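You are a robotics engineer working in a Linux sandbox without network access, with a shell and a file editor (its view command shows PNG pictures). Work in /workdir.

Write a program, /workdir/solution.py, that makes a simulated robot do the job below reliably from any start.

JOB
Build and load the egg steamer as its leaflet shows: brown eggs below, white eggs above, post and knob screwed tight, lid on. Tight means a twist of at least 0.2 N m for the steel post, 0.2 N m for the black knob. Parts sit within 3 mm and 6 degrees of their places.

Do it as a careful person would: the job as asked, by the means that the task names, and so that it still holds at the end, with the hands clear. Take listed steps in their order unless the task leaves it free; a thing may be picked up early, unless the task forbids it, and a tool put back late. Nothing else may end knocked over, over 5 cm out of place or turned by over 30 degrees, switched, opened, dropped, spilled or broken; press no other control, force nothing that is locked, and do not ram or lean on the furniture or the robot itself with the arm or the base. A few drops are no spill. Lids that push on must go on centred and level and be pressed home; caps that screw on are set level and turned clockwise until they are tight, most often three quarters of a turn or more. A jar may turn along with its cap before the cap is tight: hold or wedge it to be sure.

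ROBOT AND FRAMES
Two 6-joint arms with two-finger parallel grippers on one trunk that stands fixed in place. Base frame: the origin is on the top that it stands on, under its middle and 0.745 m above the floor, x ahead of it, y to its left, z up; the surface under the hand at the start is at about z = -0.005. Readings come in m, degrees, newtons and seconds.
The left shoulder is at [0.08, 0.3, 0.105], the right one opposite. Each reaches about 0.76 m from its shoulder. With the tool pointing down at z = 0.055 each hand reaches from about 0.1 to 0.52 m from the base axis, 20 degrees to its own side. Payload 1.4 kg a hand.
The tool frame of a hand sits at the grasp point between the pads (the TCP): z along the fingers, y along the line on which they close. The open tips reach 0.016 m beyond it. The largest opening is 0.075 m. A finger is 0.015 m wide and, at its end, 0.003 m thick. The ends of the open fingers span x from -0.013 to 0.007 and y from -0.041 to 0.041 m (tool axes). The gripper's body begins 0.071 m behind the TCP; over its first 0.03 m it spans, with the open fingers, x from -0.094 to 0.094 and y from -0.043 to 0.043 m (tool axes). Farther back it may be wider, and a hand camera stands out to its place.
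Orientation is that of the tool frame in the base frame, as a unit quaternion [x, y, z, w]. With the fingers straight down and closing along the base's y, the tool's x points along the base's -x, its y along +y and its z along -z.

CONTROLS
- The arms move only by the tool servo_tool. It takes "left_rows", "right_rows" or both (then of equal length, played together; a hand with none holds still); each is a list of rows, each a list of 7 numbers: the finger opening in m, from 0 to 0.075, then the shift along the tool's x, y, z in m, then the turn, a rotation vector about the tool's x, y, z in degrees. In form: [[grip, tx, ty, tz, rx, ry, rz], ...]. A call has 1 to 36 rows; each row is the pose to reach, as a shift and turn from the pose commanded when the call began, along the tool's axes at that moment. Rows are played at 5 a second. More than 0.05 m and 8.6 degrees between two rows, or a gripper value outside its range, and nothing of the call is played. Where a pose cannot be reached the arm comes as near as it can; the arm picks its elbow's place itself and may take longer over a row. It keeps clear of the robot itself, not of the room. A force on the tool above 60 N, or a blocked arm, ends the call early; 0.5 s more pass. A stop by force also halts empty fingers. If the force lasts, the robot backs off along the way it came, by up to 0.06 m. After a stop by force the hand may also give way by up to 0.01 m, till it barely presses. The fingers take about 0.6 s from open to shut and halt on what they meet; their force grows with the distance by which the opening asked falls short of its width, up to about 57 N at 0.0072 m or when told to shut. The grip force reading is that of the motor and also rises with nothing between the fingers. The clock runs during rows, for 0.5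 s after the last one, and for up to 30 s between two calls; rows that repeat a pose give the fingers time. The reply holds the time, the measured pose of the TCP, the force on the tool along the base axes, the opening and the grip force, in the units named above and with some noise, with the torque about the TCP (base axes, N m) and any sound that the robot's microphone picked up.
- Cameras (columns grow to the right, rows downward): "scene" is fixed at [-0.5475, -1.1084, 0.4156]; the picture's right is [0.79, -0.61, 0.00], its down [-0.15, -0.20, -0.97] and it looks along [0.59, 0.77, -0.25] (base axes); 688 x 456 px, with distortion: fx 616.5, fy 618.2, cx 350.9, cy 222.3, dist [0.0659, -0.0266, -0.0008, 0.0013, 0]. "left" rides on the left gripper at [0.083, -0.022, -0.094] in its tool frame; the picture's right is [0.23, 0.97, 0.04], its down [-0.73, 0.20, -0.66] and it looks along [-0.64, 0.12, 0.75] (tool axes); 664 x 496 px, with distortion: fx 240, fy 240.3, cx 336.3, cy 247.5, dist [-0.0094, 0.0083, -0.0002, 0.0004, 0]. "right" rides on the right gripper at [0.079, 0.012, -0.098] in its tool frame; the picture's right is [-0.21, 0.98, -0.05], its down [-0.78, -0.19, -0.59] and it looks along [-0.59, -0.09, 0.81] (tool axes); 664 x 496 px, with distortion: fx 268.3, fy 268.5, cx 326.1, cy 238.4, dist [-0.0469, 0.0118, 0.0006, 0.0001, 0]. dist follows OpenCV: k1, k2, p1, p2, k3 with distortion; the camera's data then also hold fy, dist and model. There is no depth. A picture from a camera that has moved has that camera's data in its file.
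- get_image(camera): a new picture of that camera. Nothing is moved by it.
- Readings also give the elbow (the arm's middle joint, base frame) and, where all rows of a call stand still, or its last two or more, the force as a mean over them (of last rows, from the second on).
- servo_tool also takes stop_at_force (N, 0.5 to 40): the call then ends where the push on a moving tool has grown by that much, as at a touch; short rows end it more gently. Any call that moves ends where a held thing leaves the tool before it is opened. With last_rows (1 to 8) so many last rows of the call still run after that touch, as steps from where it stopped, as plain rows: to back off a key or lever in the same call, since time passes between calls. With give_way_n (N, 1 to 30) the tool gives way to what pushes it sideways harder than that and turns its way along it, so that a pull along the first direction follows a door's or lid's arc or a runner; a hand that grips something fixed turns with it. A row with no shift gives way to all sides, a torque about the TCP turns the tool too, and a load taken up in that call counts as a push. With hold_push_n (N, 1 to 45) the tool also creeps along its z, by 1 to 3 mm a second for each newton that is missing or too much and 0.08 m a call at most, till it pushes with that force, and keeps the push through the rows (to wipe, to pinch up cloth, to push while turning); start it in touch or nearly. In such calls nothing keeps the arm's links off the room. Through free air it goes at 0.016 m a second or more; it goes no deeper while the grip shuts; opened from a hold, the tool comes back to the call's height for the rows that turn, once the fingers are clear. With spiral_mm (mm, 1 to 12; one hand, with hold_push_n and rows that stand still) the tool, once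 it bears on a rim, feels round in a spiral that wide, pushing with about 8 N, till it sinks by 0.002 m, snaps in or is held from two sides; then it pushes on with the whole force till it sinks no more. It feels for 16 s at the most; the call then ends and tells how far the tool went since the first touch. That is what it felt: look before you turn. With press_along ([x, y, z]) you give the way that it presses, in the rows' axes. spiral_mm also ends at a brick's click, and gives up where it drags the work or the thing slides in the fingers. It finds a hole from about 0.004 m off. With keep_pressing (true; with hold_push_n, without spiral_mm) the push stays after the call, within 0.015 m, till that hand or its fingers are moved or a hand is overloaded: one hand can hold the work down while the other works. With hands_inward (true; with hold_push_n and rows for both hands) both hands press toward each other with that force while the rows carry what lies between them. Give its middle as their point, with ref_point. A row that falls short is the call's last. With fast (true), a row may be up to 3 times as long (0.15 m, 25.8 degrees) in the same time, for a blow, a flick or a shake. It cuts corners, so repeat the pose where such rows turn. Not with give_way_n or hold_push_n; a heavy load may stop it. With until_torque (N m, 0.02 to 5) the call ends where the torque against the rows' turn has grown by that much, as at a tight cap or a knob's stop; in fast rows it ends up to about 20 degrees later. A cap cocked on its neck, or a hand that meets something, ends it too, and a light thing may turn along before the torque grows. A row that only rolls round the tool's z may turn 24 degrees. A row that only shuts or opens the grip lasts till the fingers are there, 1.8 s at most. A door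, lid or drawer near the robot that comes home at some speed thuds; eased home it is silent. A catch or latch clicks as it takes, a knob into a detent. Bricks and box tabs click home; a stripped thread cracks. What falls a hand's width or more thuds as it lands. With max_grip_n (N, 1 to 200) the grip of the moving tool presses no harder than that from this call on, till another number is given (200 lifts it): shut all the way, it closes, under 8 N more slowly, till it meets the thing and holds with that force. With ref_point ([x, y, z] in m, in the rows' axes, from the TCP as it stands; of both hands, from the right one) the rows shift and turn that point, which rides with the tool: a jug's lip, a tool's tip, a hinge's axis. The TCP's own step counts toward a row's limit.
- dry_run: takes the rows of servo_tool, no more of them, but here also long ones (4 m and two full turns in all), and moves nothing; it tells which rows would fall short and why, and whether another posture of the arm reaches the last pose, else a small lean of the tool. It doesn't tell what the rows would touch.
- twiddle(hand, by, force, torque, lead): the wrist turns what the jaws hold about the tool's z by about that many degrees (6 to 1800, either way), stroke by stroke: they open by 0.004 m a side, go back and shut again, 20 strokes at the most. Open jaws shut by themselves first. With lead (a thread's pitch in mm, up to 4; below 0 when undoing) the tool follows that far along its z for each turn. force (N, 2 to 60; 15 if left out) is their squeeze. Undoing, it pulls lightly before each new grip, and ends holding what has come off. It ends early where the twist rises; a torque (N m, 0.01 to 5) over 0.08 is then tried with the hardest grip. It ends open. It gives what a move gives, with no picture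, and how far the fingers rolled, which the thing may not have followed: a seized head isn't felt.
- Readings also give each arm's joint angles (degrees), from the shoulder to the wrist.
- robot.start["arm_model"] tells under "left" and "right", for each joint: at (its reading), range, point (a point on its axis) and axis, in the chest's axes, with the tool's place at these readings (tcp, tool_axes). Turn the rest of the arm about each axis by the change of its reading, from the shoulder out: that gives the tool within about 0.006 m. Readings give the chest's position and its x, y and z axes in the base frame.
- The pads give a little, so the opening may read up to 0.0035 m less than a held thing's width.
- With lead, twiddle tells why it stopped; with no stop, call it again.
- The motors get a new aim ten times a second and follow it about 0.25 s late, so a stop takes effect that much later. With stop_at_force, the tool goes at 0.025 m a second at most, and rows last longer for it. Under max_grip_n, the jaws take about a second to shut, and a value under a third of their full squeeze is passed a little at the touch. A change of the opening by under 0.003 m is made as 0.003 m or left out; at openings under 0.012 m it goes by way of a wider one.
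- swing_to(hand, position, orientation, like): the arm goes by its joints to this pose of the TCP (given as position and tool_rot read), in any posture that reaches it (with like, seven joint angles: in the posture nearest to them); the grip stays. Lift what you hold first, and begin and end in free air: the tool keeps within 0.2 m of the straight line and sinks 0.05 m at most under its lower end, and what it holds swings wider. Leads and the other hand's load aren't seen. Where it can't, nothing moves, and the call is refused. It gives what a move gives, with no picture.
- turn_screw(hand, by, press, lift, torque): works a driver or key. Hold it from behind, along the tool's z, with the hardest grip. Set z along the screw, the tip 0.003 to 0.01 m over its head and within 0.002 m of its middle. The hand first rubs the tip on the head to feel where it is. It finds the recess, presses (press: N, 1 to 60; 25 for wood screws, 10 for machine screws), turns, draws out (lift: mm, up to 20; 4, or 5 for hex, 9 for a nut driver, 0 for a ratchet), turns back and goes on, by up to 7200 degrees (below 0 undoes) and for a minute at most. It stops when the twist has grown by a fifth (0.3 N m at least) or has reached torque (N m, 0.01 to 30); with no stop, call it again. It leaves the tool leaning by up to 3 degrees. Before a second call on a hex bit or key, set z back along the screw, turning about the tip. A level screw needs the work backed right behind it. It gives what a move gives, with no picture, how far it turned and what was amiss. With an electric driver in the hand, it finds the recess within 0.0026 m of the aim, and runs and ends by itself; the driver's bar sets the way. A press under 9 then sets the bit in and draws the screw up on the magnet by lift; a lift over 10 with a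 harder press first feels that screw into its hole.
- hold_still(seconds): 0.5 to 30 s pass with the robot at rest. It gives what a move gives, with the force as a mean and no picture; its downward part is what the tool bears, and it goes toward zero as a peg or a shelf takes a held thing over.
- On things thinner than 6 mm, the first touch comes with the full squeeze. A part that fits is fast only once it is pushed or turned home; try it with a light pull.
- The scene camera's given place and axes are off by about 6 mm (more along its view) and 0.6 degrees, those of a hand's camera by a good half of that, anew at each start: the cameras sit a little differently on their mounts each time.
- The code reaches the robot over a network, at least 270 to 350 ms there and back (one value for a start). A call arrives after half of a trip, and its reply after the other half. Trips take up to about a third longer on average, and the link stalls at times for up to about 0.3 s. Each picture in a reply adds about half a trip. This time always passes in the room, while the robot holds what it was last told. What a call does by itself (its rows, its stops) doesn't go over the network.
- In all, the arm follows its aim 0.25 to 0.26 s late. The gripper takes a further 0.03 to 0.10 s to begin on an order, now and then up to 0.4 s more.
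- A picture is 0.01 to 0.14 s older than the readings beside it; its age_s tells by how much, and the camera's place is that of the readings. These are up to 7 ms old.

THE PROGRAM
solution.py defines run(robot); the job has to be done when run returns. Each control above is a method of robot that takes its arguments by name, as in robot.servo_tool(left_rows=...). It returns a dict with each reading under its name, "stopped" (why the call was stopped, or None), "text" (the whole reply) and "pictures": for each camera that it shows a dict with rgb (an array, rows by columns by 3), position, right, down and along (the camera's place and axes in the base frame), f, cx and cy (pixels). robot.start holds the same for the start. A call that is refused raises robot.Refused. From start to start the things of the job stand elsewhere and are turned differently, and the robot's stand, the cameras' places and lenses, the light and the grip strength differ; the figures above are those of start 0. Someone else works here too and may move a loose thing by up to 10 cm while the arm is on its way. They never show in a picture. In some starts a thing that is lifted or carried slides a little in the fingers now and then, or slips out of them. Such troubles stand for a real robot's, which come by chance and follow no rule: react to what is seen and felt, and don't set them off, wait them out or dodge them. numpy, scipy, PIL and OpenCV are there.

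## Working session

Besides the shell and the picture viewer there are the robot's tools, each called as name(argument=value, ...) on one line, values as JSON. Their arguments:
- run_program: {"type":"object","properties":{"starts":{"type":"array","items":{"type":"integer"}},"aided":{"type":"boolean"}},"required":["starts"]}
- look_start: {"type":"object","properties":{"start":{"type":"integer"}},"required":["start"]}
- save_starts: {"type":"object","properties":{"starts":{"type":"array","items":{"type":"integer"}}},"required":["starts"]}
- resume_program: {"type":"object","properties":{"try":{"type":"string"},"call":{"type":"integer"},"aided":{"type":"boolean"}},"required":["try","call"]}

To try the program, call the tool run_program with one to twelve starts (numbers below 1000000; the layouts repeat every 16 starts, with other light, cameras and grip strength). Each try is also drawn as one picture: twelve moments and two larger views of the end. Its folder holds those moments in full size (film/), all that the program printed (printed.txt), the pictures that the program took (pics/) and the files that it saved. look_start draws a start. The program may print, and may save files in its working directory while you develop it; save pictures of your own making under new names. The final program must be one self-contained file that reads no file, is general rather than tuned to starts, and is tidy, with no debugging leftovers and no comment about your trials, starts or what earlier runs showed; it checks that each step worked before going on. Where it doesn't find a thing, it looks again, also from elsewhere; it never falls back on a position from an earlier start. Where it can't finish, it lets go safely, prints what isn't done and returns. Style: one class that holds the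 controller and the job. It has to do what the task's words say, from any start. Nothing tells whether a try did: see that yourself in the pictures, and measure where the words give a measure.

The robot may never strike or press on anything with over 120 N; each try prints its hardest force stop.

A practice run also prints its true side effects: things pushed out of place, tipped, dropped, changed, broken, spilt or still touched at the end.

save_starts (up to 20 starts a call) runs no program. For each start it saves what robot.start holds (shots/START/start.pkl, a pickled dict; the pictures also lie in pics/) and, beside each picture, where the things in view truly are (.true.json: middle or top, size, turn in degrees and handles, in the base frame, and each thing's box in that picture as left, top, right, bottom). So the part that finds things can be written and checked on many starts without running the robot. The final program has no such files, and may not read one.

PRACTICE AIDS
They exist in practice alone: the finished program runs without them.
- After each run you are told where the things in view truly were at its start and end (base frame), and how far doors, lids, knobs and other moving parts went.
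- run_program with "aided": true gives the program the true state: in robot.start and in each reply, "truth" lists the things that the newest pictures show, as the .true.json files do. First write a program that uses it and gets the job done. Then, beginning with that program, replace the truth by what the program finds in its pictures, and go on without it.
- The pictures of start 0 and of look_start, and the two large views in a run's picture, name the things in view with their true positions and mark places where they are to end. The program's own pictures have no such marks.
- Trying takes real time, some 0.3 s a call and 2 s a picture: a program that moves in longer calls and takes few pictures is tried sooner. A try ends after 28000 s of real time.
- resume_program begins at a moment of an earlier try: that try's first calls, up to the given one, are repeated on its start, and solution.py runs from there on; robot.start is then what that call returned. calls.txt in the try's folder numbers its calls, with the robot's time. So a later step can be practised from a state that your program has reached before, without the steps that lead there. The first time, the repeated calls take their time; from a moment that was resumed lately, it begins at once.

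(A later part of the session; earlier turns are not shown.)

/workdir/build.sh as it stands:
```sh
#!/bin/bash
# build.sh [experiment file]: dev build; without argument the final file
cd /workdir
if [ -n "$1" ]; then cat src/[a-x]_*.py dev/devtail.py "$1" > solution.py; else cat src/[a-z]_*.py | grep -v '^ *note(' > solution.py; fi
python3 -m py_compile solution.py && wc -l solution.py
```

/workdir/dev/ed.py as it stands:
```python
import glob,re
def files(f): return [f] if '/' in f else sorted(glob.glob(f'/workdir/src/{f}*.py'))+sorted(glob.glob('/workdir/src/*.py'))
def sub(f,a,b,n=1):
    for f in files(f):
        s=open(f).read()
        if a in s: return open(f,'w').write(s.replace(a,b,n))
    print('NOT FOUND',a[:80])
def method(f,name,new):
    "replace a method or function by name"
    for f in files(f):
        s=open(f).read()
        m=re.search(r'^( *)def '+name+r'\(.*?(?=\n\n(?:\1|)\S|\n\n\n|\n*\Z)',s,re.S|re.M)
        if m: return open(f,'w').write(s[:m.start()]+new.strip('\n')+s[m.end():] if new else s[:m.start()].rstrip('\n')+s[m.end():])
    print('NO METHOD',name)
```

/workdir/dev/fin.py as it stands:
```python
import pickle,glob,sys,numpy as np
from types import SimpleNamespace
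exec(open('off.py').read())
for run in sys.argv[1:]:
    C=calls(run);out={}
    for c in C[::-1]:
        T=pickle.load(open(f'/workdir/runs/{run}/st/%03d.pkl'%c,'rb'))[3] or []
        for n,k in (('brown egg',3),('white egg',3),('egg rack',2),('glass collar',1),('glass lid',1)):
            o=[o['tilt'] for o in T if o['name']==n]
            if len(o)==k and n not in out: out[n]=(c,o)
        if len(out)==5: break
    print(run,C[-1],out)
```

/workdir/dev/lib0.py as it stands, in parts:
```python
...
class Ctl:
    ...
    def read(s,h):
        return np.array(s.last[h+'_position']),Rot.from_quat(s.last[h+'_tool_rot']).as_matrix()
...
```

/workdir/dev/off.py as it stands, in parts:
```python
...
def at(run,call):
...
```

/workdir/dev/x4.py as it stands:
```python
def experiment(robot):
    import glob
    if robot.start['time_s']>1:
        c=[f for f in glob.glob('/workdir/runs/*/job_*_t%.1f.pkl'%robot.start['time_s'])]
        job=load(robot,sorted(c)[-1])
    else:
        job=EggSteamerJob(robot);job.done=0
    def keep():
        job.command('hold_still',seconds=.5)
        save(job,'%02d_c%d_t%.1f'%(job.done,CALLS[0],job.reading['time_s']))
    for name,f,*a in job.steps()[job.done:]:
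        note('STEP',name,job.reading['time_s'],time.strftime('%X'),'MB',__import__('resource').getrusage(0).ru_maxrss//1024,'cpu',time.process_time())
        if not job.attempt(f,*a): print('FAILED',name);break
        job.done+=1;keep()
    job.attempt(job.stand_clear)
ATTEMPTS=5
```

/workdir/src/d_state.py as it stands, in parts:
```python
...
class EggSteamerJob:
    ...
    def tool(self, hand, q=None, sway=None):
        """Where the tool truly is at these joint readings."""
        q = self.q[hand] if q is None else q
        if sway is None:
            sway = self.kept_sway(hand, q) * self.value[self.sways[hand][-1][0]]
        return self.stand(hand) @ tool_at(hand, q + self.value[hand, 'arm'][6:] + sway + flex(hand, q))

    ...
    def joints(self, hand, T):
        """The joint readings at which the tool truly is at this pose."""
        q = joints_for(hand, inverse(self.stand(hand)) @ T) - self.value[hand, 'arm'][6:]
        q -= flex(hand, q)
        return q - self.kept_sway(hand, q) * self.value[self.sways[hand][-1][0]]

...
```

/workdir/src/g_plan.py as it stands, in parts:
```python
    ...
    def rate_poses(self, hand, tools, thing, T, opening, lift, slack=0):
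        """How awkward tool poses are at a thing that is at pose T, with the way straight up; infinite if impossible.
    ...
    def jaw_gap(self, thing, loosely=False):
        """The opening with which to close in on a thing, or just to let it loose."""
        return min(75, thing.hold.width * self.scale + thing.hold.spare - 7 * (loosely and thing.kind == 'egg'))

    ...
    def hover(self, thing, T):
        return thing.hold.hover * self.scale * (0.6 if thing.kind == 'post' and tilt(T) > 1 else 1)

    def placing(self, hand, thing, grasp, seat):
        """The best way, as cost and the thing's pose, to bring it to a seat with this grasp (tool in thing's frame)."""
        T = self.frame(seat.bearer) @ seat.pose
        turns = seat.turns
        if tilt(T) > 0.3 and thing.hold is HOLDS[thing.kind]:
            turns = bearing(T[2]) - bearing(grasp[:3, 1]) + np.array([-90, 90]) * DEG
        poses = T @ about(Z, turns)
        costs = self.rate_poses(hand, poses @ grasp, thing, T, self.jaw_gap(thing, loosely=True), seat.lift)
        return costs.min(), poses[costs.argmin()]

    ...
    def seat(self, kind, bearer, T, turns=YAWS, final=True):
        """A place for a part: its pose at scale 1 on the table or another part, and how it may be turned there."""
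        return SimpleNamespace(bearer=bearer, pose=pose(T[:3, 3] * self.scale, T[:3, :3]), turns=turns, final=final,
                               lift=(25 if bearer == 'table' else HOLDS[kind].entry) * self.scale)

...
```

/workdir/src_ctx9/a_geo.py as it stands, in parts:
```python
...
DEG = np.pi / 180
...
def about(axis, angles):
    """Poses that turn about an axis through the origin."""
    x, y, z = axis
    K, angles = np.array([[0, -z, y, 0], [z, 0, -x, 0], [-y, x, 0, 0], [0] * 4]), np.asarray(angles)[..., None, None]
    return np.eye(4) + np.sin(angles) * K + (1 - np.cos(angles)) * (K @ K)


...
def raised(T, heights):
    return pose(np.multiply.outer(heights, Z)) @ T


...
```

```bash
cd /workdir; grep "PICK\|TROUBLE\|SEAT\|LEAN\|WEIGHT\|STOPPED\|RELOC\|gripped\|MOVED" runs/053_start403/notes.txt | cut -c1-150; grep -c ASKED runs/053_start403/notes.txt; grep ASKED runs/053_start403/notes.txt | cut -c1-100 | grep -v "xxxxxxxxxxxxxxxxx" | head -20; cd dev; python3 fin.py 053_start403; cd ..; awk '$1>=772 && $1<=790' runs/051_start406/notes.txt | grep -v "EGGS\| sight" | cut -c1-260 | head -50
```

```text
719 PICK white egg right 11.82 lean 70.00 
726 STOPPED [-19.77   6.   137.83  73.87  -7.72  42.82] [ 59.91 -32.8  100.63  86.08  -0.35  -0.  ]
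730 STOPPED [-19.92   6.97 139.41  70.92  -7.89  42.99] [ 59.91 -32.8  100.63  86.08  -0.35  -0.  ]
733 MOVED white egg [0.141, -0.271, 0.018] [-6.  6. -1.] 62
734 gripped 41.00 41.80 15.00
757 PICK white egg right 16.81 lean 92.57 RELAY
762 PICK white egg right 16.48 lean 95.73 RELAY
773 gripped 51.00 48.23 16.10
785 MOVED white egg [0.224, -0.433, 0.015] [-2.  4. -1.] 96
793 PICK white egg right 0.37 lean 64.00 
804 gripped 41.30 41.80 17.10
819 SEAT white egg True [-0.17  0.09 -0.34] 1.15
835 LEAN [1 4 4 3] 0.2/1 3.4/2 1.8/1 ov 822
835 PICK white egg left 0.18 lean 24.00 
846 gripped 41.30 41.80 16.70
861 SEAT white egg True [-0.02 -0.05 -0.47] 1.04
875 LEAN [4 4 4 4] 0.3/1 0.6/1 0.3/1 ov 866
876 PICK glass lid right 0.36 lean 32.00 
889 gripped 26.20 26.33 42.30
891 WEIGHT glass lid 3.22 -5.22
892 WEIGHT glass lid 3.30 -0.37
906 SEAT glass lid True [0.07 0.29 1.22] 0.34
27
692 ASKED right [ 143.16 -269.69   23.33] [-0.45 -0.01 -0.89] 121.86 -4.08 ...xxxxxxxxx........ righ
694 ASKED right [ 142.78 -269.12   23.46] [-0.38 -0.12 -0.92] 125.00 -7.93 ..xxxxxxxxxxxx.x.xxx righ
695 ASKED right [ 143.43 -269.45   23.16] [-0.51 -0.06 -0.86] 125.48 0.55 .................... every
696 ASKED right [ 143.02 -268.91   23.32] [-0.43 -0.17 -0.89] 129.11 -2.50 ...xxx.x.xxxx....... righ
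697 ASKED right [ 142.57 -268.38   23.38] [-0.34 -0.27 -0.9 ] 132.59 -6.42 ...xxxxxxxxxx..x.xx. righ
705 ASKED right [ 143.52 -271.36   22.8 ] [-0.53  0.32 -0.79] 110.50 -1.30 .................... ever
708 ASKED right [ 144.94 -270.96   23.27] [-0.34 -0.27 -0.9 ] 132.59 -4.71 ...xxxxxxxxxx..x.... righ
710 ASKED right [ 144.54 -270.22   23.74] [-0.23 -0.38 -0.9 ] 136.49 -8.74 ..xxxxxxxxxxxx.xxxxx righ
716 ASKED right [ 144.77 -271.96   23.02] [-0.38 -0.12 -0.92] 125.00 -6.35 ...xxxxxxxxxx..x.xx. righ
717 ASKED right [ 145.2  -271.59   22.77] [-0.43 -0.17 -0.89] 129.11 -0.64 ....x..x.xx......... righ
718 ASKED right [ 143.22 -270.65   23.2 ] [-0.47  0.18 -0.87] 114.59 -4.55 ...xxxxxxxxxx..x.... righ
719 ASKED right [ 143.57 -270.4    23.04] [-0.54  0.13 -0.83] 117.60 -0.46 .................... ever
053_start403 906 {'brown egg': (906, [0, 0, 1]), 'white egg': (906, [1, 1, 1]), 'egg rack': (906, [0, 0]), 'glass collar': (906, [0]), 'glass lid': (906, [0])}
772 approach [-0.14  0.58 -5.82] dq [-0.1   0.6   0.44 -0.15 -0.36 -0.4 ] sag [ 0.36  1.49 -2.    1.    0.61 -0.36] F [0.0, 2.3, 0.4]
773 look left [True, None, True, None, None]
773   est white egg [266.12 -60.29 120.91] z0 120.9 tilt 0.9 true ([266.0, -60.0, 120.0], 1, 89.0, [91.0, 149.0])
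773   est steamer base [285.51 -93.98  16.45] z0 -4.4 tilt 0.0 true ([285.0, -93.0, 25.0], 0, -85.0, [-5.0, 55.0])
773   est glass collar [286.1  -93.99  68.78] z0 29.1 tilt 0.1 true ([286.0, -93.0, 68.0], 0, 117.0, [28.0, 107.0])
773   est egg rack [284.42 -94.49  36.24] z0 31.0 tilt 0.0 true ([285.0, -94.0, 37.0], 0, -27.0, [29.0, 45.0])
773   est egg rack [284.78 -94.12 105.14] z0 99.9 tilt 0.0 true ([284.0, -93.0, 107.0], 0, 89.0, [99.0, 115.0])
774 approach [-1.12  0.28  0.67] dq [-0.06  0.15 -0.39  0.49  0.2   0.18] sag [ 0.44  0.99 -2.    1.12  0.92 -0.02] F [-0.2, 0.5, 0.7]
775 approach [ 0.52 -0.31  1.96] dq [ 0.09 -0.13 -0.25  0.04  0.09 -0.07] sag [ 0.49  0.85 -1.67  0.7   0.75 -0.17] F [-1.7, 3.4, -0.6]
776 approach [ 0.07  0.01 -0.55] dq [ 0.05  0.19 -0.17  0.14  0.1  -0.01] sag [ 0.41  0.97 -1.46  0.67  0.67 -0.11] F [2.5, -2.9, 1.5]
777 approach [0.31 0.38 2.51] dq [ 0.08 -0.08 -0.45  0.39  0.11  0.31] sag [ 0.37  0.8  -1.31  0.55  0.58 -0.1 ] F [1.0, -0.7, 2.2]
781 TROUBLE the left hand did not get where it was sent 
783 path 0 66.35 True True
784 PICK white egg left 0.23 lean 24.00 
784 path 0 279.47 True True
786 look left [True, True]
786   est white egg [266.12 -59.76 121.29] z0 121.3 tilt 0.5 true ([266.0, -60.0, 120.0], 1, 89.0, [91.0, 149.0])
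786   est glass lid [447.35 -52.91  35.32] z0 -4.3 tilt 0.0 true ([447.0, -53.0, 36.0], 0, 99.0, [-5.0, 77.0])
786 path 0 185.22 True True
788 look left [True, True]
788   est white egg [265.98 -59.46 121.44] z0 121.4 tilt 0.5 true ([266.0, -60.0, 120.0], 1, 89.0, [91.0, 149.0])
788   est glass lid [447.37 -52.93  35.31] z0 -4.3 tilt 0.0 true ([447.0, -53.0, 36.0], 0, 99.0, [-5.0, 77.0])
789 approach [ 2.06 -0.61  4.2 ] dq [ 0.51  0.21 -1.17  0.55  0.69 -0.03] sag [ 0.37  0.8  -1.31  0.55  0.58 -0.1 ] F [-0.3, 1.5, 0.7]
790 glide [-0.67 -1.28 -3.38] dq [-0.11  0.88 -0.56  0.45  0.12 -0.16] F [2.1, -3.6, 2.2]
```

```bash
cd /workdir && awk '$1>=755 && $1<=772' runs/051_start406/notes.txt | grep -v "EGGS\| sight\| est " | cut -c1-200; sed -n '778,783p' runs/051_start406/calls.txt | cut -c1-400; cd dev; python3 - <<'E'
exec(open('off.py').read())
j,v=at('051_start406',773)
print(j.q['left']/DEG)
for h in (0,25,50): print(j.joints('left',raised(j.tool('left'),h))/DEG)
E
```

```text
755 glide [-1.4   0.44  0.86] dq [ 0.3   0.1  -0.21  0.5  -0.06  0.14] F [0.7, -0.1, 3.1]
756 approach [-1.29  0.65  0.69] dq [ 0.82 -0.33 -0.04  0.36  0.31  0.76] sag [-0.24  0.14  0.28  0.15  0.64 -0.61] F [-0.8, 1.4, 0.7]
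757 approach [ 0.07 -1.13 -0.11] dq [-0.13 -0.06  0.06 -0.01  0.32  0.01] sag [-0.94  0.42  0.31 -0.16  0.38 -1.26] F [-1.6, 3.2, 1.7]
758 approach [ 0.14 -0.27 -0.43] dq [-0.49 -0.14  0.13 -0.11 -0.28 -0.45] sag [-0.83  0.47  0.26 -0.15  0.11 -1.27] F [-0.7, 0.4, 0.0]
759 look left [True]
760 approach [-0.41  0.63 -1.19] dq [ 0.23  0.84  0.01 -0.22 -0.06  0.25] sag [-0.41  0.59  0.15 -0.06  0.34 -0.88] F [0.7, 1.4, 1.2]
760 before [163.91 309.46  26.19]
761 touch 42.80 6.60 [1.09 0.27 0.07]
762 squeeze 42.60 14.30 [1.1  0.36 0.07]
762 gripped 42.60 43.42 14.30
763 glide [ 0.61  0.2  -0.97] dq [-0.33  0.24  0.13 -0.27 -0.31 -0.43] F [0.3, -1.7, -3.7]
764 look left [True]
764 path 0 1323.21 True True
766 look left [True, None, True, None, True, None, None]
767 glide [-5.79 -0.16 -5.68] dq [-0.84 -0.19  1.71 -0.62 -0.47 -0.84] F [2.6, -4.8, 2.2]
768 approach [-2.69  0.29 -3.34] dq [-0.66 -0.33  1.34 -0.72 -0.95 -0.46] sag [-0.41  0.59  0.15 -0.06  0.34 -0.88] F [-1.2, 5.5, -0.7]
769 approach [-2.25 -0.06 -3.02] dq [-0.17  0.25  0.33  0.    0.25 -0.17] sag [ 0.15  0.87 -0.99  0.55  1.15 -0.49] F [-0.2, 3.6, -0.8]
770 approach [-1.81 -0.07 -0.65] dq [-0.12 -0.45  0.88 -0.55  0.24 -0.12] sag [ 0.29  0.66 -1.27  0.55  0.94 -0.34] F [1.5, -3.7, 1.8]
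771 approach [-0.58  0.86  2.85] dq [ 0.04 -0.53  0.19  0.02  0.15  0.14] sag [ 0.39  1.04 -2.    1.01  0.74 -0.24] F [0.2, -0.5, 0.8]
772 approach [-0.14  0.58 -5.82] dq [-0.1   0.6   0.44 -0.15 -0.36 -0.4 ] sag [ 0.36  1.49 -2.    1.    0.61 -0.36] F [0.0, 2.3, 0.4]
778 1818.7 s servo_tool
779 1820.3 s servo_tool
780 1822.5 s servo_tool
781 1823.6 s swing_to
782 1824.9 s servo_tool
783 1826.6 s servo_tool
[-61.5   36.02  55.03  78.95   1.     0.8 ]
[-61.5   36.01  55.03  78.96   1.     0.8 ]
[-61.45  38.52  44.95  86.54   1.     0.86]
[-61.39  44.4   28.23  97.37   1.     0.92]
```

```bash
cd /workdir && PYTHONPATH=dev python3 - <<'E'
from ed import *
sub('g','''        poses = T @ about(Z, turns)
        costs = self.rate_poses(hand, poses @ grasp, thing, T, self.jaw_gap(thing, loosely=True), seat.lift)
''','''        poses, lift = T @ about(Z, turns), max(seat.lift, self.hover(thing, T))
        costs = self.rate_poses(hand, poses @ grasp, thing, T, self.jaw_gap(thing, loosely=True), lift)
''')
E
./build.sh dev/x4.py
```

```text
2237 solution.py
```

run_program(starts=[499,501,503,504,505,509], aided=true)

```text
start 499: the program ran to its end; ended at 2390 s after 957 calls; force stops 0; side effects: none; picture: runs/054_start499/film.png
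truly, at the start (base frame, m): steamer base middle [0.212, -0.042, 0.022], turned -42.0 degrees; egg rack middle [0.25, -0.307, 0.001], turned -88.0 degrees; glass collar middle [0.459, -0.336, 0.032], turned 69.0 degrees; egg rack middle [0.484, 0.066, 0.001], turned 16.0 degrees; glass lid middle [0.45, -0.113, 0.033], turned -178.0 degrees; brown egg middle [0.325, 0.311, 0.021], turned 76.0 degrees; brown egg middle [0.485, 0.223, 0.021], turned -109.0 degrees; brown egg middle [0.345, 0.081, 0.027], turned 18.0 degrees; white egg middle [0.14, -0.291, 0.014], turned 167.0 degrees; white egg middle [0.196, 0.147, 0.021], turned 179.0 degrees; white egg middle [0.278, 0.086, 0.027], turned 158.0 degrees; steel post middle [0.262, -0.465, 0.003], turned -53.0 degrees; black knob middle [0.203, -0.163, 0.006], turned 110.0 degrees; egg holder middle [0.316, 0.151, 0.002], turned -94.0 degrees; purple topping pot middle [0.294, -0.563, 0.019], turned 125.0 degrees; yellow topping pot middle [0.208, -0.511, 0.019], turned 35.0 degrees
truly, at the end (base frame, m): steamer base middle [0.212, -0.042, 0.022], turned -43.0 degrees; egg rack middle [0.212, -0.042, 0.034], turned 17.0 degrees; glass collar middle [0.211, -0.041, 0.063], turned 135.0 degrees; egg rack middle [0.212, -0.042, 0.101], turned 7.0 degrees; glass lid middle [0.212, -0.04, 0.134], turned -148.0 degrees; brown egg middle [0.176, -0.034, 0.047], turned 150.0 degrees; brown egg middle [0.237, -0.015, 0.046], turned 47.0 degrees; brown egg middle [0.223, -0.077, 0.047], turned 41.0 degrees; white egg middle [0.178, -0.028, 0.114], turned -83.0 degrees; white egg middle [0.241, -0.019, 0.114], turned 171.0 degrees; white egg middle [0.216, -0.078, 0.114], turned -179.0 degrees; steel post middle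 [0.212, -0.042, 0.08], turned 149.0 degrees; black knob middle [0.212, -0.042, 0.121], turned -56.0 degrees; yellow topping pot middle [0.208, -0.511, 0.019], turned 35.0 degrees; purple topping pot middle [0.294, -0.563, 0.019], turned 125.0 degrees; red topping pot middle [0.212, -0.674, 0.019], turned 58.0 degrees
Trouble: the steel post does not go on
Trouble: the steel post does not go on
Trouble: the steel post does not go on

start 501: the program ran to its end; ended at 1827 s after 765 calls; force stops 0; side effects: none; picture: runs/054_start501/film.png
truly, at the start (base frame, m): steamer base middle [0.279, -0.112, 0.027], turned -88.0 degrees; egg rack middle [0.231, -0.353, 0.005], turned 8.0 degrees; glass collar middle [0.506, -0.292, 0.036], turned 70.0 degrees; egg rack middle [0.458, 0.06, 0.005], turned 49.0 degrees; glass lid middle [0.481, -0.131, 0.038], turned 84.0 degrees; brown egg middle [0.427, 0.206, 0.025], turned -101.0 degrees; brown egg middle [0.024, 0.139, 0.025], turned 172.0 degrees; brown egg middle [0.186, -0.166, 0.025], turned 67.0 degrees; white egg middle [0.32, 0.289, 0.025], turned 139.0 degrees; white egg middle [0.139, 0.021, 0.025], turned -168.0 degrees; white egg middle [0.109, -0.065, 0.025], turned 100.0 degrees; steel post middle [0.376, -0.297, 0.007], turned -27.0 degrees; black knob middle [0.546, -0.438, 0.01], turned 3.0 degrees; egg holder middle [0.271, 0.122, 0.006], turned -88.0 degrees; yellow topping pot middle [0.294, -0.557, 0.022], turned 103.0 degrees; purple topping pot middle [0.42, -0.595, 0.022], turned 101.0 degrees
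truly, at the end (base frame, m): steamer base middle [0.279, -0.11, 0.027], turned -93.0 degrees; egg rack middle [0.279, -0.111, 0.039], turned 88.0 degrees; glass collar middle [0.279, -0.109, 0.069], turned 115.0 degrees; egg rack middle [0.279, -0.109, 0.107], turned 87.0 degrees; glass lid middle [0.28, -0.109, 0.141], turned 93.0 degrees; brown egg middle [0.261, -0.077, 0.051], turned 179.0 degrees; brown egg middle [0.316, -0.112, 0.051], turned 53.0 degrees; white egg middle [0.262, -0.076, 0.12], turned 119.0 degrees; white egg middle [0.316, -0.111, 0.12], turned 94.0 degrees; white egg middle [0.259, -0.141, 0.12], turned 13.0 degrees; steel post middle [0.279, -0.11, 0.086], turned 113.0 degrees; black knob middle [0.279, -0.11, 0.128], turned -59.0 degrees; yellow topping pot middle [0.294, -0.557, 0.022], turned 103.0 degrees; red topping pot middle [0.266, -0.672, 0.022], turned 72.0 degrees; purple topping pot middle [0.42, -0.595, 0.022], turned 101.0 degrees; egg holder middle [0.271, 0.122, 0.006], turned -88.0 degrees

start 503: the program ran to its end; ended at 1699 s after 788 calls; force stops 0; side effects: none; picture: runs/054_start503/film.png
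truly, at the start (base frame, m): steamer base middle [0.302, 0.025, 0.026], turned -68.0 degrees; egg rack middle [0.227, -0.244, 0.005], turned -88.0 degrees; glass collar middle [0.478, -0.044, 0.035], turned -73.0 degrees; egg rack middle [0.391, 0.25, 0.005], turned -78.0 degrees; glass lid middle [0.472, -0.238, 0.036], turned 95.0 degrees; brown egg middle [0.169, -0.008, 0.024], turned -80.0 degrees; brown egg middle [0.307, 0.38, 0.024], turned -73.0 degrees; brown egg middle [0.1, 0.001, 0.024], turned -144.0 degrees; white egg middle [0.142, 0.388, 0.024], turned -133.0 degrees; white egg middle [0.488, 0.307, 0.024], turned 115.0 degrees; white egg middle [0.478, 0.07, 0.024], turned 73.0 degrees; steel post middle [0.205, -0.111, 0.007], turned -38.0 degrees; black knob middle [0.377, -0.403, 0.01], turned -154.0 degrees; yellow topping pot middle [0.365, -0.461, 0.023], turned 114.0 degrees; egg holder middle [0.233, 0.236, 0.006], turned 106.0 degrees; purple topping pot middle [0.492, -0.458, 0.023], turned 151.0 degrees
truly, at the end (base frame, m): steamer base middle [0.307, 0.027, 0.026], turned -90.0 degrees; egg rack middle [0.308, 0.028, 0.102], turned -44.0 degrees; glass collar middle [0.306, 0.026, 0.065], turned -90.0 degrees; egg rack middle [0.307, 0.027, 0.037], turned -150.0 degrees; glass lid middle [0.307, 0.027, 0.133], turned 136.0 degrees; white egg middle [0.283, 0.002, 0.114], turned 85.0 degrees; white egg middle [0.342, 0.019, 0.114], turned 97.0 degrees; white egg middle [0.298, 0.062, 0.114], turned 39.0 degrees; black knob middle [0.307, 0.027, 0.121], turned 92.0 degrees; red topping pot middle [0.323, -0.541, 0.023], turned 157.0 degrees; egg holder middle [0.233, 0.236, 0.006], turned 106.0 degrees; yellow topping pot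 middle [0.365, -0.461, 0.023], turned 114.0 degrees; green topping pot middle [0.387, -0.648, 0.023], turned 84.0 degrees; blue topping pot middle [0.456, -0.584, 0.023], turned 111.0 degrees; purple topping pot middle [0.492, -0.458, 0.023], turned 151.0 degrees

start 504: the program ran to its end; ended at 2676 s after 1114 calls; force stops 0; side effects: none; picture: runs/054_start504/film.png
truly, at the start (base frame, m): steamer base middle [0.234, -0.109, 0.028], turned -11.0 degrees; egg rack middle [0.211, -0.343, 0.007], turned -93.0 degrees; glass collar middle [0.413, -0.12, 0.037], turned 97.0 degrees; egg rack middle [0.505, 0.151, 0.007], turned -86.0 degrees; glass lid middle [0.37, -0.345, 0.038], turned -122.0 degrees; brown egg middle [0.357, 0.364, 0.02], turned -41.0 degrees; brown egg middle [0.082, 0.076, 0.026], turned 3.0 degrees; brown egg middle [0.28, 0.346, 0.02], turned 59.0 degrees; white egg middle [0.462, 0.028, 0.026], turned -114.0 degrees; white egg middle [0.354, -0.04, 0.02], turned -175.0 degrees; white egg middle [0.13, 0.187, 0.026], turned 11.0 degrees; steel post middle [0.264, -0.486, 0.008], turned -37.0 degrees; black knob middle [0.091, -0.485, 0.011], turned -176.0 degrees; egg holder middle [0.309, 0.136, 0.007], turned -108.0 degrees; egg steamer leaflet middle [0.638, -0.183, 0.142], turned -101.0 degrees; purple topping pot middle [0.21, -0.587, 0.024], turned 103.0 degrees
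truly, at the end (base frame, m): steamer base middle [0.228, -0.099, 0.028], turned -133.0 degrees; egg rack middle [0.227, -0.099, 0.039], turned -133.0 degrees; glass collar middle [0.228, -0.098, 0.069], turned 124.0 degrees; egg rack middle [0.227, -0.099, 0.106], turned -150.0 degrees; glass lid middle [0.228, -0.098, 0.139], turned -80.0 degrees; brown egg middle [0.262, -0.088, 0.051], turned 77.0 degrees; brown egg middle [0.2, -0.074, 0.052], turned -179.0 degrees; white egg middle [0.209, -0.13, 0.119], turned -153.0 degrees; white egg middle [0.264, -0.099, 0.119], turned 0.0 degrees; white egg middle [0.209, -0.067, 0.119], turned -33.0 degrees; black knob middle [0.228, -0.099, 0.126], turned 53.0 degrees; yellow topping pot middle [0.096, -0.549, 0.024], turned 46.0 degrees; purple topping pot middle [0.21, -0.587, 0.024], turned 103.0 degrees; red topping pot middle [0.071, -0.623, 0.024], turned 61.0 degrees; blue topping pot middle [0.153, -0.685, 0.024], turned 99.0 degrees; green topping pot middle [0.024, -0.714, 0.024], turned 139.0 degrees

start 505: the program ran to its end; ended at 1915 s after 843 calls; force stops 0; side effects: none; picture: runs/054_start505/film.png
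truly, at the start (base frame, m): steamer base middle [0.209, 0.04, 0.03], turned -12.0 degrees; egg rack middle [0.144, -0.14, 0.007], turned 126.0 degrees; glass collar middle [0.444, -0.209, 0.04], turned -78.0 degrees; egg rack middle [0.422, 0.285, 0.007], turned -72.0 degrees; glass lid middle [0.404, 0.096, 0.042], turned -146.0 degrees; brown egg middle [0.226, 0.189, 0.028], turned 3.0 degrees; brown egg middle [0.37, 0.48, 0.028], turned 52.0 degrees; white egg middle [0.114, 0.474, 0.028], turned 158.0 degrees; white egg middle [0.036, 0.166, 0.028], turned 109.0 degrees; white egg middle [0.251, 0.263, 0.036], turned -32.0 degrees; black knob middle [0.487, -0.046, 0.012], turned 174.0 degrees; bamboo turntable middle [0.44, -0.404, 0.016], turned -22.0 degrees; egg holder middle [0.234, 0.345, 0.007], turned -105.0 degrees; purple topping pot middle [0.263, -0.444, 0.023], turned 54.0 degrees; egg steamer leaflet middle [0.606, 0.161, 0.123], turned -90.0 degrees; yellow topping pot middle [0.156, -0.38, 0.023], turned 141.0 degrees
truly, at the end (base frame, m): steamer base middle [0.211, 0.039, 0.03], turned -14.0 degrees; egg rack middle [0.21, 0.039, 0.117], turned 92.0 degrees; glass collar middle [0.21, 0.038, 0.076], turned -26.0 degrees; egg rack middle [0.21, 0.039, 0.043], turned -134.0 degrees; glass lid middle [0.21, 0.037, 0.154], turned -139.0 degrees; brown egg middle [0.249, 0.05, 0.057], turned -41.0 degrees; brown egg middle [0.181, 0.067, 0.057], turned 1.0 degrees; white egg middle [0.191, 0.003, 0.131], turned -70.0 degrees; white egg middle [0.251, 0.041, 0.131], turned -128.0 degrees; white egg middle [0.188, 0.073, 0.131], turned -115.0 degrees; black knob middle [0.211, 0.039, 0.14], turned -143.0 degrees; yellow topping pot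 middle [0.156, -0.38, 0.023], turned 141.0 degrees; red topping pot middle [0.202, -0.476, 0.023], turned 103.0 degrees; purple topping pot middle [0.263, -0.444, 0.023], turned 54.0 degrees; egg holder middle [0.234, 0.345, 0.007], turned -105.0 degrees; green topping pot middle [0.225, -0.562, 0.023], turned 113.0 degrees

start 509: the program ran to its end; ended at 1706 s after 728 calls; force stops 0; side effects: none; picture: runs/054_start509/film.png
truly, at the start (base frame, m): steamer base middle [0.256, -0.231, 0.021], turned -103.0 degrees; egg rack middle [0.173, -0.417, 0.0], turned 74.0 degrees; glass collar middle [0.416, -0.274, 0.03], turned 91.0 degrees; egg rack middle [0.449, 0.054, 0.0], turned 130.0 degrees; glass lid middle [0.392, -0.461, 0.031], turned 128.0 degrees; brown egg middle [0.069, -0.122, 0.019], turned 179.0 degrees; brown egg middle [0.098, 0.159, 0.019], turned 131.0 degrees; brown egg middle [0.134, -0.156, 0.019], turned -70.0 degrees; white egg middle [0.223, 0.164, 0.019], turned -157.0 degrees; white egg middle [0.087, 0.043, 0.019], turned -33.0 degrees; white egg middle [0.436, -0.129, 0.019], turned -86.0 degrees; steel post middle [0.398, -0.575, 0.001], turned 22.0 degrees; black knob middle [0.13, -0.588, 0.004], turned -60.0 degrees; egg steamer leaflet middle [0.62, -0.294, 0.13], turned -96.0 degrees; egg holder middle [0.263, 0.014, 0.0], turned -88.0 degrees
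truly, at the end (base frame, m): steamer base middle [0.257, -0.231, 0.021], turned -103.0 degrees; egg rack middle [0.258, -0.232, 0.032], turned 138.0 degrees; glass collar middle [0.258, -0.232, 0.061], turned 128.0 degrees; egg rack middle [0.258, -0.231, 0.098], turned 130.0 degrees; glass lid middle [0.258, -0.232, 0.131], turned -152.0 degrees; brown egg middle [0.268, -0.266, 0.044], turned 70.0 degrees; brown egg middle [0.222, -0.224, 0.044], turned -13.0 degrees; brown egg middle [0.282, -0.205, 0.044], turned -87.0 degrees; white egg middle [0.264, -0.267, 0.11], turned 67.0 degrees; white egg middle [0.224, -0.219, 0.11], turned 46.0 degrees; white egg middle [0.285, -0.208, 0.11], turned -61.0 degrees; steel post middle [0.257, -0.231, 0.077], turned 12.0 degrees; black knob middle [0.257, -0.231, 0.118], turned 128.0 degrees; yellow topping pot middle [0.106, -0.674, 0.017], turned 38.0 degrees; purple topping pot middle [0.223, -0.737, 0.017], turned 103.0 degrees; red topping pot middle [0.181, -0.799, 0.017], turned 48.0 degrees
```

```bash
cd /workdir; cd dev; python3 fin.py 054_start499 054_start501 054_start503 054_start504 054_start505 054_start509; cd ..; grep -H "TIGHT\|TROUBLE\|PECKS\|WEIGHT" runs/054_*/notes.txt | sed 's/runs.054_start//;s/.notes.txt//' | cut -c1-80 | paste - - - | column -t -s$'\t' | cut -c1-170
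```

```text
054_start499 952 {'brown egg': (952, [1, 1, 0]), 'white egg': (952, [0, 1, 0]), 'egg rack': (952, [0, 0]), 'glass collar': (952, [0]), 'glass lid': (952, [0])}
054_start501 760 {'brown egg': (760, [2, 1, 1]), 'white egg': (760, [0, 1, 0]), 'egg rack': (760, [0, 0]), 'glass collar': (760, [0]), 'glass lid': (760, [0])}
054_start503 783 {'brown egg': (783, [1, 2, 1]), 'white egg': (783, [1, 0, 2]), 'egg rack': (783, [0, 0]), 'glass collar': (783, [0]), 'glass lid': (783, [0])}
054_start504 1109 {'brown egg': (1109, [3, 0, 0]), 'white egg': (1109, [1, 0, 0]), 'egg rack': (1109, [0, 0]), 'glass collar': (1109, [0]), 'glass lid': (1109, [0])}
054_start505 838 {'brown egg': (838, [3, 0, 1]), 'white egg': (838, [0, 1, 0]), 'egg rack': (838, [0, 0]), 'glass collar': (838, [0]), 'glass lid': (838, [0])}
054_start509 723 {'brown egg': (723, [0, 1, 1]), 'white egg': (723, [1, 1, 0]), 'egg rack': (723, [0, 0]), 'glass collar': (723, [0]), 'glass lid': (723, [0])}bash: column: command not found
```

```bash
cd /workdir && grep -m1 "PICK steel" -A190 runs/054_start499/notes.txt | grep -v "EGGS" | sed 's/ dq .* F/ F/' | cut -c1-170 | head -150
```

```text
70 PICK steel post right 4.41 lean 110.00 RELAY
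70 path 0 1121.90 True True
72  sight steel post 0.30 0.69 1.00 2.16
72  sight steel post 2.50 0.69 1.00 0.40
72  sight steel post 8 0.69 1.00 0.10
72 look right [True, None]
72   est steel post [ 259.29 -461.11    3.45] z0 5.7 tilt 93.6 true ([262.0, -465.0, 3.0], 93, -53.0, [-11.0, 17.0])
72   est white egg [ 140.34 -289.72   14.74] z0 14.7 tilt 114.1 true ([140.0, -291.0, 14.0], 113, 167.0, [-19.0, 48.0])
72 path 0 179.01 True True
74  sight steel post 0.30 0.79 1.00 0.63
74  sight steel post 2.50 0.79 1.00 0.17
74  sight steel post 8 0.79 1.00 0.07
74 look right [True, None]
74   est steel post [ 259.24 -461.09    3.43] z0 5.7 tilt 93.7 true ([262.0, -465.0, 3.0], 93, -53.0, [-11.0, 17.0])
74   est white egg [ 140.34 -289.71   14.74] z0 14.7 tilt 114.1 true ([140.0, -291.0, 14.0], 113, 167.0, [-19.0, 48.0])
75 approach [-0.67  0.07  0.  ] F [1.6, 0.7, 0.3]
76 glide [-1.05  0.23 -0.56] F [1.5, 0.6, 1.8]
77 approach [-0.35  0.1   0.18] F [0.7, 0.9, 1.7]
78  sight steel post 0.30 0.71 1.00 0.25
78  sight steel post 2.50 0.71 1.00 0.13
78  sight steel post 8 0.69 1.00 0.13
78 look right [True]
78   est steel post [ 259.25 -461.04    3.44] z0 5.7 tilt 93.8 true ([262.0, -465.0, 3.0], 93, -53.0, [-11.0, 17.0])
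79 approach [ 0.31 -0.45 -0.37] F [0.3, 1.1, 2.3]
79 before [ 259.69 -461.66   12.46]
80 touch 16.70 6.70 [-0.29 -0.19 -0.29]
81 squeeze 16.30 50.40 [-0.29 -0.19 -0.29]
81 gripped 16.30 17.13 50.40
82 glide [-0.19 -0.27 -1.33] F [-1.1, -0.9, -2.2]
83  sight steel post 0.30 0.71 0.65 0.93
83  sight steel post 2.50 0.74 0.77 0.08
83  sight steel post 8 0.74 0.82 0.01
83 look right [True]
83   est steel post [ 258.39 -461.5    29.51] z0 32.0 tilt 94.1 true ([261.0, -466.0, 28.0], 94, -94.0, [14.0, 43.0])
83 path 2 601.82 True True
85  sight steel post 0.30 0.83 0.67 0.86
85 look right [True, None, None]
85   est steel post [ 271.   -322.26   28.54] z0 30.9 tilt 93.8 true ([271.0, -329.0, 28.0], 93, -134.0, [13.0, 42.0])
85   est steamer base [212.46 -40.51  14.42] z0 -5.7 tilt 0.0 true ([212.0, -42.0, 22.0], 0, -42.0, [-6.0, 51.0])
85   est egg rack [212.46 -40.51  32.43] z0 27.4 tilt 0.0 true ([212.0, -42.0, 34.0], 0, 17.0, [26.0, 42.0])
86 glide [ 0.3   0.58 -0.01] F [-1.5, -0.8, -0.1]
87 approach [-0.04 -0.15 -0.39] F [1.4, 0.8, 1.2]
88  sight steel post 0.30 0.83 0.67 0.22
88 look right [True, None, None]
88   est steel post [ 271.43 -323.22    9.36] z0 11.5 tilt 93.4 true ([271.0, -329.0, 8.0], 93, -139.0, [-6.0, 22.0])
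88   est steamer base [212.46 -40.51  14.41] z0 -5.7 tilt 0.0 true ([212.0, -42.0, 22.0], 0, -42.0, [-6.0, 51.0])
88   est egg rack [212.46 -40.51  32.42] z0 27.4 tilt 0.0 true ([212.0, -42.0, 34.0], 0, 17.0, [26.0, 42.0])
89 approach [0.68 0.65 0.07] F [1.1, 0.5, 1.5]
90 approach [-0.5  -0.23 -0.17] F [-0.6, 0.9, 0.4]
91 approach [0.4  0.28 1.99] F [-0.5, 0.9, 1.3]
94 glide [-0.7   0.58 -1.21] F [1.2, -1.5, -2.2]
94 PICK steel post right 0.32 lean 64.00 
94 path 0 428.38 True True
96  sight steel post 0.30 0.78 1.00 1.40
96  sight steel post 2.50 0.78 1.00 1.09
96  sight steel post 8 0.82 1.00 0.49
96  sight glass collar 0.30 0.84 0.27 1.14
96  sight glass collar 2.50 0.84 0.27 0.66
96  sight glass collar 8 0.84 0.27 0.57
96  sight white egg 0.30 0.93 1.00 3.30
96 look right [True, True, True, None]
96   est steel post [ 268.46 -323.35    3.66] z0 5.7 tilt 93.4 true ([269.0, -328.0, 3.0], 92, -173.0, [-14.0, 19.0])
96   est glass collar [ 459.39 -334.94   32.56] z0 -5.7 tilt 0.0 true ([459.0, -336.0, 32.0], 0, 69.0, [-6.0, 70.0])
96   est white egg [ 140.59 -289.79   15.1 ] z0 15.1 tilt 114.9 true ([140.0, -291.0, 14.0], 113, 167.0, [-19.0, 48.0])
96   est black knob [ 202.68 -162.1     6.37] z0 -5.7 tilt 0.0 true ([203.0, -163.0, 6.0], 0, 110.0, [-6.0, 19.0])
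96 path 0 5.93 True True
98  sight steel post 0.30 0.74 1.00 1.54
98  sight steel post 2.50 0.74 1.00 0.33
98  sight steel post 8 0.76 1.00 0.22
98  sight glass collar 0.30 0.78 0.27 0.24
98  sight glass collar 2.50 0.78 0.27 0.21
98  sight glass collar 8 0.78 0.27 0.22
98  sight white egg 0.30 0.95 1.00 2.56
98 look right [True, True, True, None]
98   est steel post [ 268.48 -323.52    3.57] z0 5.7 tilt 93.4 true ([269.0, -328.0, 3.0], 92, -173.0, [-14.0, 19.0])
98   est glass collar [ 459.39 -334.95   32.55] z0 -5.7 tilt 0.0 true ([459.0, -336.0, 32.0], 0, 69.0, [-6.0, 70.0])
98   est white egg [ 140.71 -290.08   15.12] z0 15.1 tilt 115.5 true ([140.0, -291.0, 14.0], 113, 167.0, [-19.0, 48.0])
98   est black knob [ 202.67 -162.12    6.36] z0 -5.7 tilt 0.0 true ([203.0, -163.0, 6.0], 0, 110.0, [-6.0, 19.0])
99 approach [-0.24 -0.44  0.66] F [0.2, -0.4, 1.5]
100 glide [-0.89 -0.13 -0.32] F [0.2, 0.6, 2.1]
101 approach [-0.76  0.58 -0.77] F [-0.3, 2.0, 0.6]
102  sight steel post 0.30 0.78 1.00 1.66
102  sight steel post 2.50 0.74 1.00 1.35
102  sight steel post 8 0.78 1.00 1.25
102 look right [True]
102   est steel post [ 268.61 -323.56    3.46] z0 5.6 tilt 93.4 true ([269.0, -328.0, 3.0], 92, -173.0, [-14.0, 19.0])
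103 approach [ 0.75 -0.61  0.38] F [1.3, 1.3, 1.1]
103 before [ 269.53 -332.1    12.37]
104 touch 16.80 8.90 [-0.79  0.51 -1.39]
105 squeeze 16.30 41.40 [-0.79  0.51 -1.39]
105 gripped 16.30 17.13 41.40
106 glide [-0.02  0.02 -0.02] F [-1.6, 2.1, -2.3]
107  sight steel post 0.30 0.76 0.74 0.49
107  sight steel post 2.50 0.76 0.66 0.09
107  sight steel post 8 0.76 0.78 0.01
107 look right [True]
107   est steel post [ 268.52 -323.53   30.33] z0 32.6 tilt 93.7 true ([269.0, -329.0, 30.0], 92, -174.0, [13.0, 46.0])
107 path 0 1199.87 True True
110  sight steel post 0.30 0.70 0.74 0.61
110  sight steel post 2.50 0.77 0.69 1.12
110  sight steel post 8 0.70 0.72 0.27
110  sight steamer base 0.30 0.88 0.60 1.54
110  sight steamer base 2.50 0.88 0.60 0.79
110  sight steamer base 8 0.88 0.60 0.63
110  sight egg rack 0.30 0.91 0.84 1.85
110 look right [True, True, True]
110   est steel post [212.5  -41.19  98.44] z0 63.2 tilt 2.0 true ([212.0, -42.0, 102.0], 1, -44.0, [63.0, 141.0])
110   est steamer base [212.48 -40.55  14.4 ] z0 -5.8 tilt 0.0 true ([212.0, -42.0, 22.0], 0, -42.0, [-6.0, 51.0])
110   est egg rack [212.43 -40.74  32.23] z0 27.2 tilt 0.0 true ([212.0, -42.0, 34.0], 0, 17.0, [26.0, 42.0])
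111 glide [1.71 0.67 0.39] F [-0.1, 0.5, 1.8]
112 approach [1.64 0.55 1.  ] F [-0.1, 0.1, 1.9]
113 approach [0.34 0.34 0.11] F [1.9, 0.5, 0.8]
114  sight steel post 0.30 0.64 0.77 0.25
114  sight steel post 2.50 0.70 0.67 0.42
114  sight steel post 8 0.70 0.79 0.06
114  sight steamer base 0.30 0.72 0.66 10.84
114  sight steamer base 2.50 0.73 0.66 7.85
114  sight steamer base 8 0.73 0.66 7.24
114  sight egg rack 0.30 0.85 0.82 9.02
114  sight egg rack 2.50 0.87 0.82 5.84
114  sight egg rack 8 0.86 0.82 5.25
114 look right [True, True, True]
114   est steel post [212.9  -40.93  91.27] z0 56.0 tilt 0.8 true ([211.0, -40.0, 95.0], 3, -44.0, [55.0, 134.0])
114   est steamer base [213.17 -40.28  14.37] z0 -5.8 tilt 0.0 true ([212.0, -42.0, 22.0], 0, -42.0, [-6.0, 51.0])
114   est egg rack [213.29 -40.68  32.55] z0 27.5 tilt 0.2 true ([212.0, -42.0, 34.0], 0, 17.0, [26.0, 42.0])
115 approach [-0.44 -1.2  -0.44] F [1.8, -0.1, 1.0]
116 approach [0.48 0.21 0.13] F [0.2, 0.3, 1.2]
117 approach [-0.16  2.    3.76] F [-1.7, 0.4, 1.2]
118 approach [0.22 2.38 3.59] F [4.0, -0.9, 4.6]
119 approach [-0.57  1.05  3.34] F [-2.0, 0.1, 1.5]
120 approach [-0.3   1.27  3.32] F [-1.1, -0.3, 1.8]
121 approach [0.09 1.45 3.39] F [-1.1, 0.4, 3.8]
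122 approach [0.15 1.26 3.24] F [-3.2, 1.1, 1.6]
123 approach [-0.45  1.49  3.48] F [-1.0, 0.0, 2.4]
124 approach [0.04 1.56 3.34] F [-1.0, -0.4, 2.1]
125 approach [-0.21  1.07  3.23] F [-0.1, -0.2, 1.6]
126 approach [-0.44  1.43  3.28] F [-0.3, -0.4, 2.3]
127 approach [-0.13  1.47  3.44] F [0.8, -0.4, 1.0]
128 approach [-1.11  1.04  3.59] F [-0.4, -0.5, 2.1]
129 approach [-0.45  1.82  3.31] F [2.7, -1.2, 3.3]
130 approach [-0.45  1.12  3.16] F [-1.9, -0.1, 1.1]
131 approach [-0.31  1.66  3.35] F [2.8, -0.7, 2.6]
132 approach [0.9  1.79 3.34] F [-0.1, -1.2, 1.8]
133 approach [-0.43  1.71  3.5 ] F [0.7, -0.8, 2.3]
134 approach [-0.96  1.9   3.46] F [-1.2, 0.2, 1.7]
135 approach [-0.81  1.38  3.4 ] F [0.7, -0.3, 2.2]
136 approach [-0.81  0.92  3.27] F [-1.3, 1.3, 2.0]
137 approach [-0.45  1.1   3.36] F [0.8, -0.1, 2.3]
138 approach [-0.58  1.58  3.52] F [1.4, 0.7, 2.9]
139 approach [-0.93  0.88  3.45] F [-1.5, 0.3, 1.6]
```

```bash
cd /workdir && for r in runs/054_*; do echo $r $(grep "TIGHT\|TROUBLE\|PECKS\|WEIGHT\|RELOC" $r/notes.txt | cut -d' ' -f2- | sed 's/glass \|steel \|black \|egg //' | cut -c1-40 | tr '\n' ';'); done; awk '$1>=140 && $1<=290' runs/054_start499/notes.txt | grep "est steel\|est steamer\|TROUB\|PECKS\|PICK\|ONSTUD\|rethink" | cut -c1-150; ls runs/054_start499/ov | head -40 | tr '\n' ' '
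```

```text
runs/054_start499 PECKS rack 1;TROUBLE the post does not go on ;TROUBLE the post does not go on ;TROUBLE the post does not go on ;PECKS post 19;TIGHT post 0.39;WEIGHT collar 3.46 -4.76;WEIGHT collar 3.60 -0.50;PECKS collar 1;PECKS rack 1;PECKS knob 2;TIGHT knob 0.36;WEIGHT lid 1.46 3.40;PECKS lid 1;
runs/054_start501 RELOCATE rack [ 230.06 -352.9 2.59] ;PECKS rack 1;PECKS post 3;TIGHT post 0.37;WEIGHT collar 2.08 0.78;PECKS collar 1;PECKS rack 1;PECKS knob 2;TIGHT knob 0.31;WEIGHT lid 3.19 -4.64;WEIGHT lid 3.33 -0.72;PECKS lid 1;
runs/054_start503 PECKS rack 1;PECKS post 4;TIGHT post 0.36;WEIGHT collar 3.73 -10.11;WEIGHT collar 3.31 2.32;PECKS collar 1;PECKS rack 1;PECKS knob 1;TIGHT knob 0.33;WEIGHT lid 1.89 0.06;PECKS lid 1;
runs/054_start504 PECKS rack 1;PECKS post 2;TIGHT post 0.31;RELOCATE collar [ 412.92 -121.16 36.04;WEIGHT collar 1.32 3.00;PECKS collar 1;PECKS rack 3;PECKS knob 1;TIGHT knob 0.32;WEIGHT lid 1.77 1.34;PECKS lid 1;
runs/054_start505 PECKS rack 1;PECKS post 1;TIGHT post 0.30;WEIGHT collar 2.61 1.22;PECKS collar 1;PECKS rack 1;PECKS knob 2;TIGHT knob 0.36;WEIGHT lid 1.59 9.71;WEIGHT lid 1.39 1.57;PECKS lid 1;
runs/054_start509 RELOCATE rack [ 172.69 -414.92 -0.7 ] ;PECKS rack 2;PECKS post 16;TIGHT post 0.41;WEIGHT collar 2.07 -0.14;PECKS collar 1;PECKS rack 1;PECKS knob 6;TIGHT knob 0.31;WEIGHT lid 3.42 -5.43;WEIGHT lid 3.24 0.68;PECKS lid 1;
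149 rethink steamer base [0.58 0.53]
149 TROUBLE the steel post does not go on 
156   est steel post [212.33 -39.73 100.21] z0 65.0 tilt 0.2 true ([211.0, -40.0, 104.0], 3, -44.0, [65.0, 143.0])
156   est steamer base [212.76 -40.51  14.52] z0 -5.6 tilt 0.0 true ([212.0, -42.0, 22.0], 0, -42.0, [-6.0, 51.0])
159   est steel post [211.84 -40.22  91.84] z0 56.6 tilt 0.2 true ([210.0, -39.0, 95.0], 3, -44.0, [56.0, 135.0])
159   est steamer base [213.36 -40.64  14.48] z0 -5.7 tilt 0.0 true ([212.0, -42.0, 22.0], 0, -42.0, [-6.0, 51.0])
196 rethink steamer base [0.54 0.49]
196 TROUBLE the steel post does not go on 
204   est steel post [214.76 -39.86  98.11] z0 62.9 tilt 0.6 true ([213.0, -40.0, 101.0], 2, -44.0, [62.0, 140.0])
204   est steamer base [213.18 -39.79  14.3 ] z0 -5.8 tilt 0.0 true ([212.0, -42.0, 22.0], 0, -42.0, [-6.0, 51.0])
207   est steel post [212.78 -39.32  91.62] z0 56.4 tilt 0.1 true ([210.0, -39.0, 95.0], 2, -44.0, [56.0, 134.0])
207   est steamer base [214.02 -40.14  14.3 ] z0 -5.8 tilt 0.0 true ([212.0, -42.0, 22.0], 0, -42.0, [-6.0, 51.0])
246 rethink steamer base [0.48 0.45]
246 TROUBLE the steel post does not go on 
253   est steel post [ 266.9  -322.4    27.31] z0 29.6 tilt 93.8 true ([267.0, -328.0, 27.0], 92, -173.0, [10.0, 44.0])
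253   est steamer base [213.32 -39.92  14.44] z0 -5.6 tilt 0.0 true ([212.0, -42.0, 22.0], 0, -42.0, [-6.0, 51.0])
257   est steel post [ 267.76 -323.04    8.97] z0 11.1 tilt 93.4 true ([267.0, -328.0, 8.0], 92, -173.0, [-8.0, 25.0])
257   est steamer base [213.32 -39.92  14.44] z0 -5.6 tilt 0.0 true ([212.0, -42.0, 22.0], 0, -42.0, [-6.0, 51.0])
263 PICK steel post right 0.32 lean 64.00 
265   est steel post [ 269.2  -322.9     3.57] z0 5.6 tilt 93.3 true ([269.0, -328.0, 3.0], 92, -173.0, [-14.0, 19.0])
267   est steel post [ 269.13 -322.9     3.55] z0 5.6 tilt 93.3 true ([269.0, -328.0, 3.0], 92, -173.0, [-14.0, 19.0])
271   est steel post [ 269.16 -322.88    3.44] z0 5.5 tilt 93.4 true ([269.0, -328.0, 3.0], 92, -173.0, [-14.0, 19.0])
276   est steel post [ 266.72 -320.99   30.25] z0 32.6 tilt 93.8 true ([267.0, -326.0, 30.0], 93, -172.0, [13.0, 47.0])
279   est steel post [211.4  -40.2   98.38] z0 63.2 tilt 0.9 true ([210.0, -41.0, 101.0], 1, -43.0, [63.0, 140.0])
279   est steamer base [213.24 -39.76  14.43] z0 -5.7 tilt 0.0 true ([212.0, -42.0, 22.0], 0, -42.0, [-6.0, 51.0])
283   est steel post [213.13 -39.5   91.5 ] z0 56.3 tilt 0.4 true ([211.0, -39.0, 95.0], 2, -44.0, [55.0, 134.0])
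283   est steamer base [213.59 -40.    14.44] z0 -5.7 tilt 0.0 true ([212.0, -42.0, 22.0], 0, -42.0, [-6.0, 51.0])
044.jpg 046.jpg 050.jpg 055.jpg 057.jpg 060.jpg 067.jpg 072.jpg 074.jpg 078.jpg 083.jpg 085.jpg 088.jpg 096.jpg 098.jpg 102.jpg 107.jpg 110.jpg 114.jpg 156.jpg 159.jpg 204.jpg 207.jpg 253.jpg 257.jpg 265.jpg 267.jpg 271.jpg 276.jpg 279.jpg 283.jpg 308.jpg 311.jpg 448.jpg 450.jpg 454.jpg 459.jpg 462.jpg 466.jpg 476.jpg 
```

View /workdir/runs/054_start499/ov/114.jpg

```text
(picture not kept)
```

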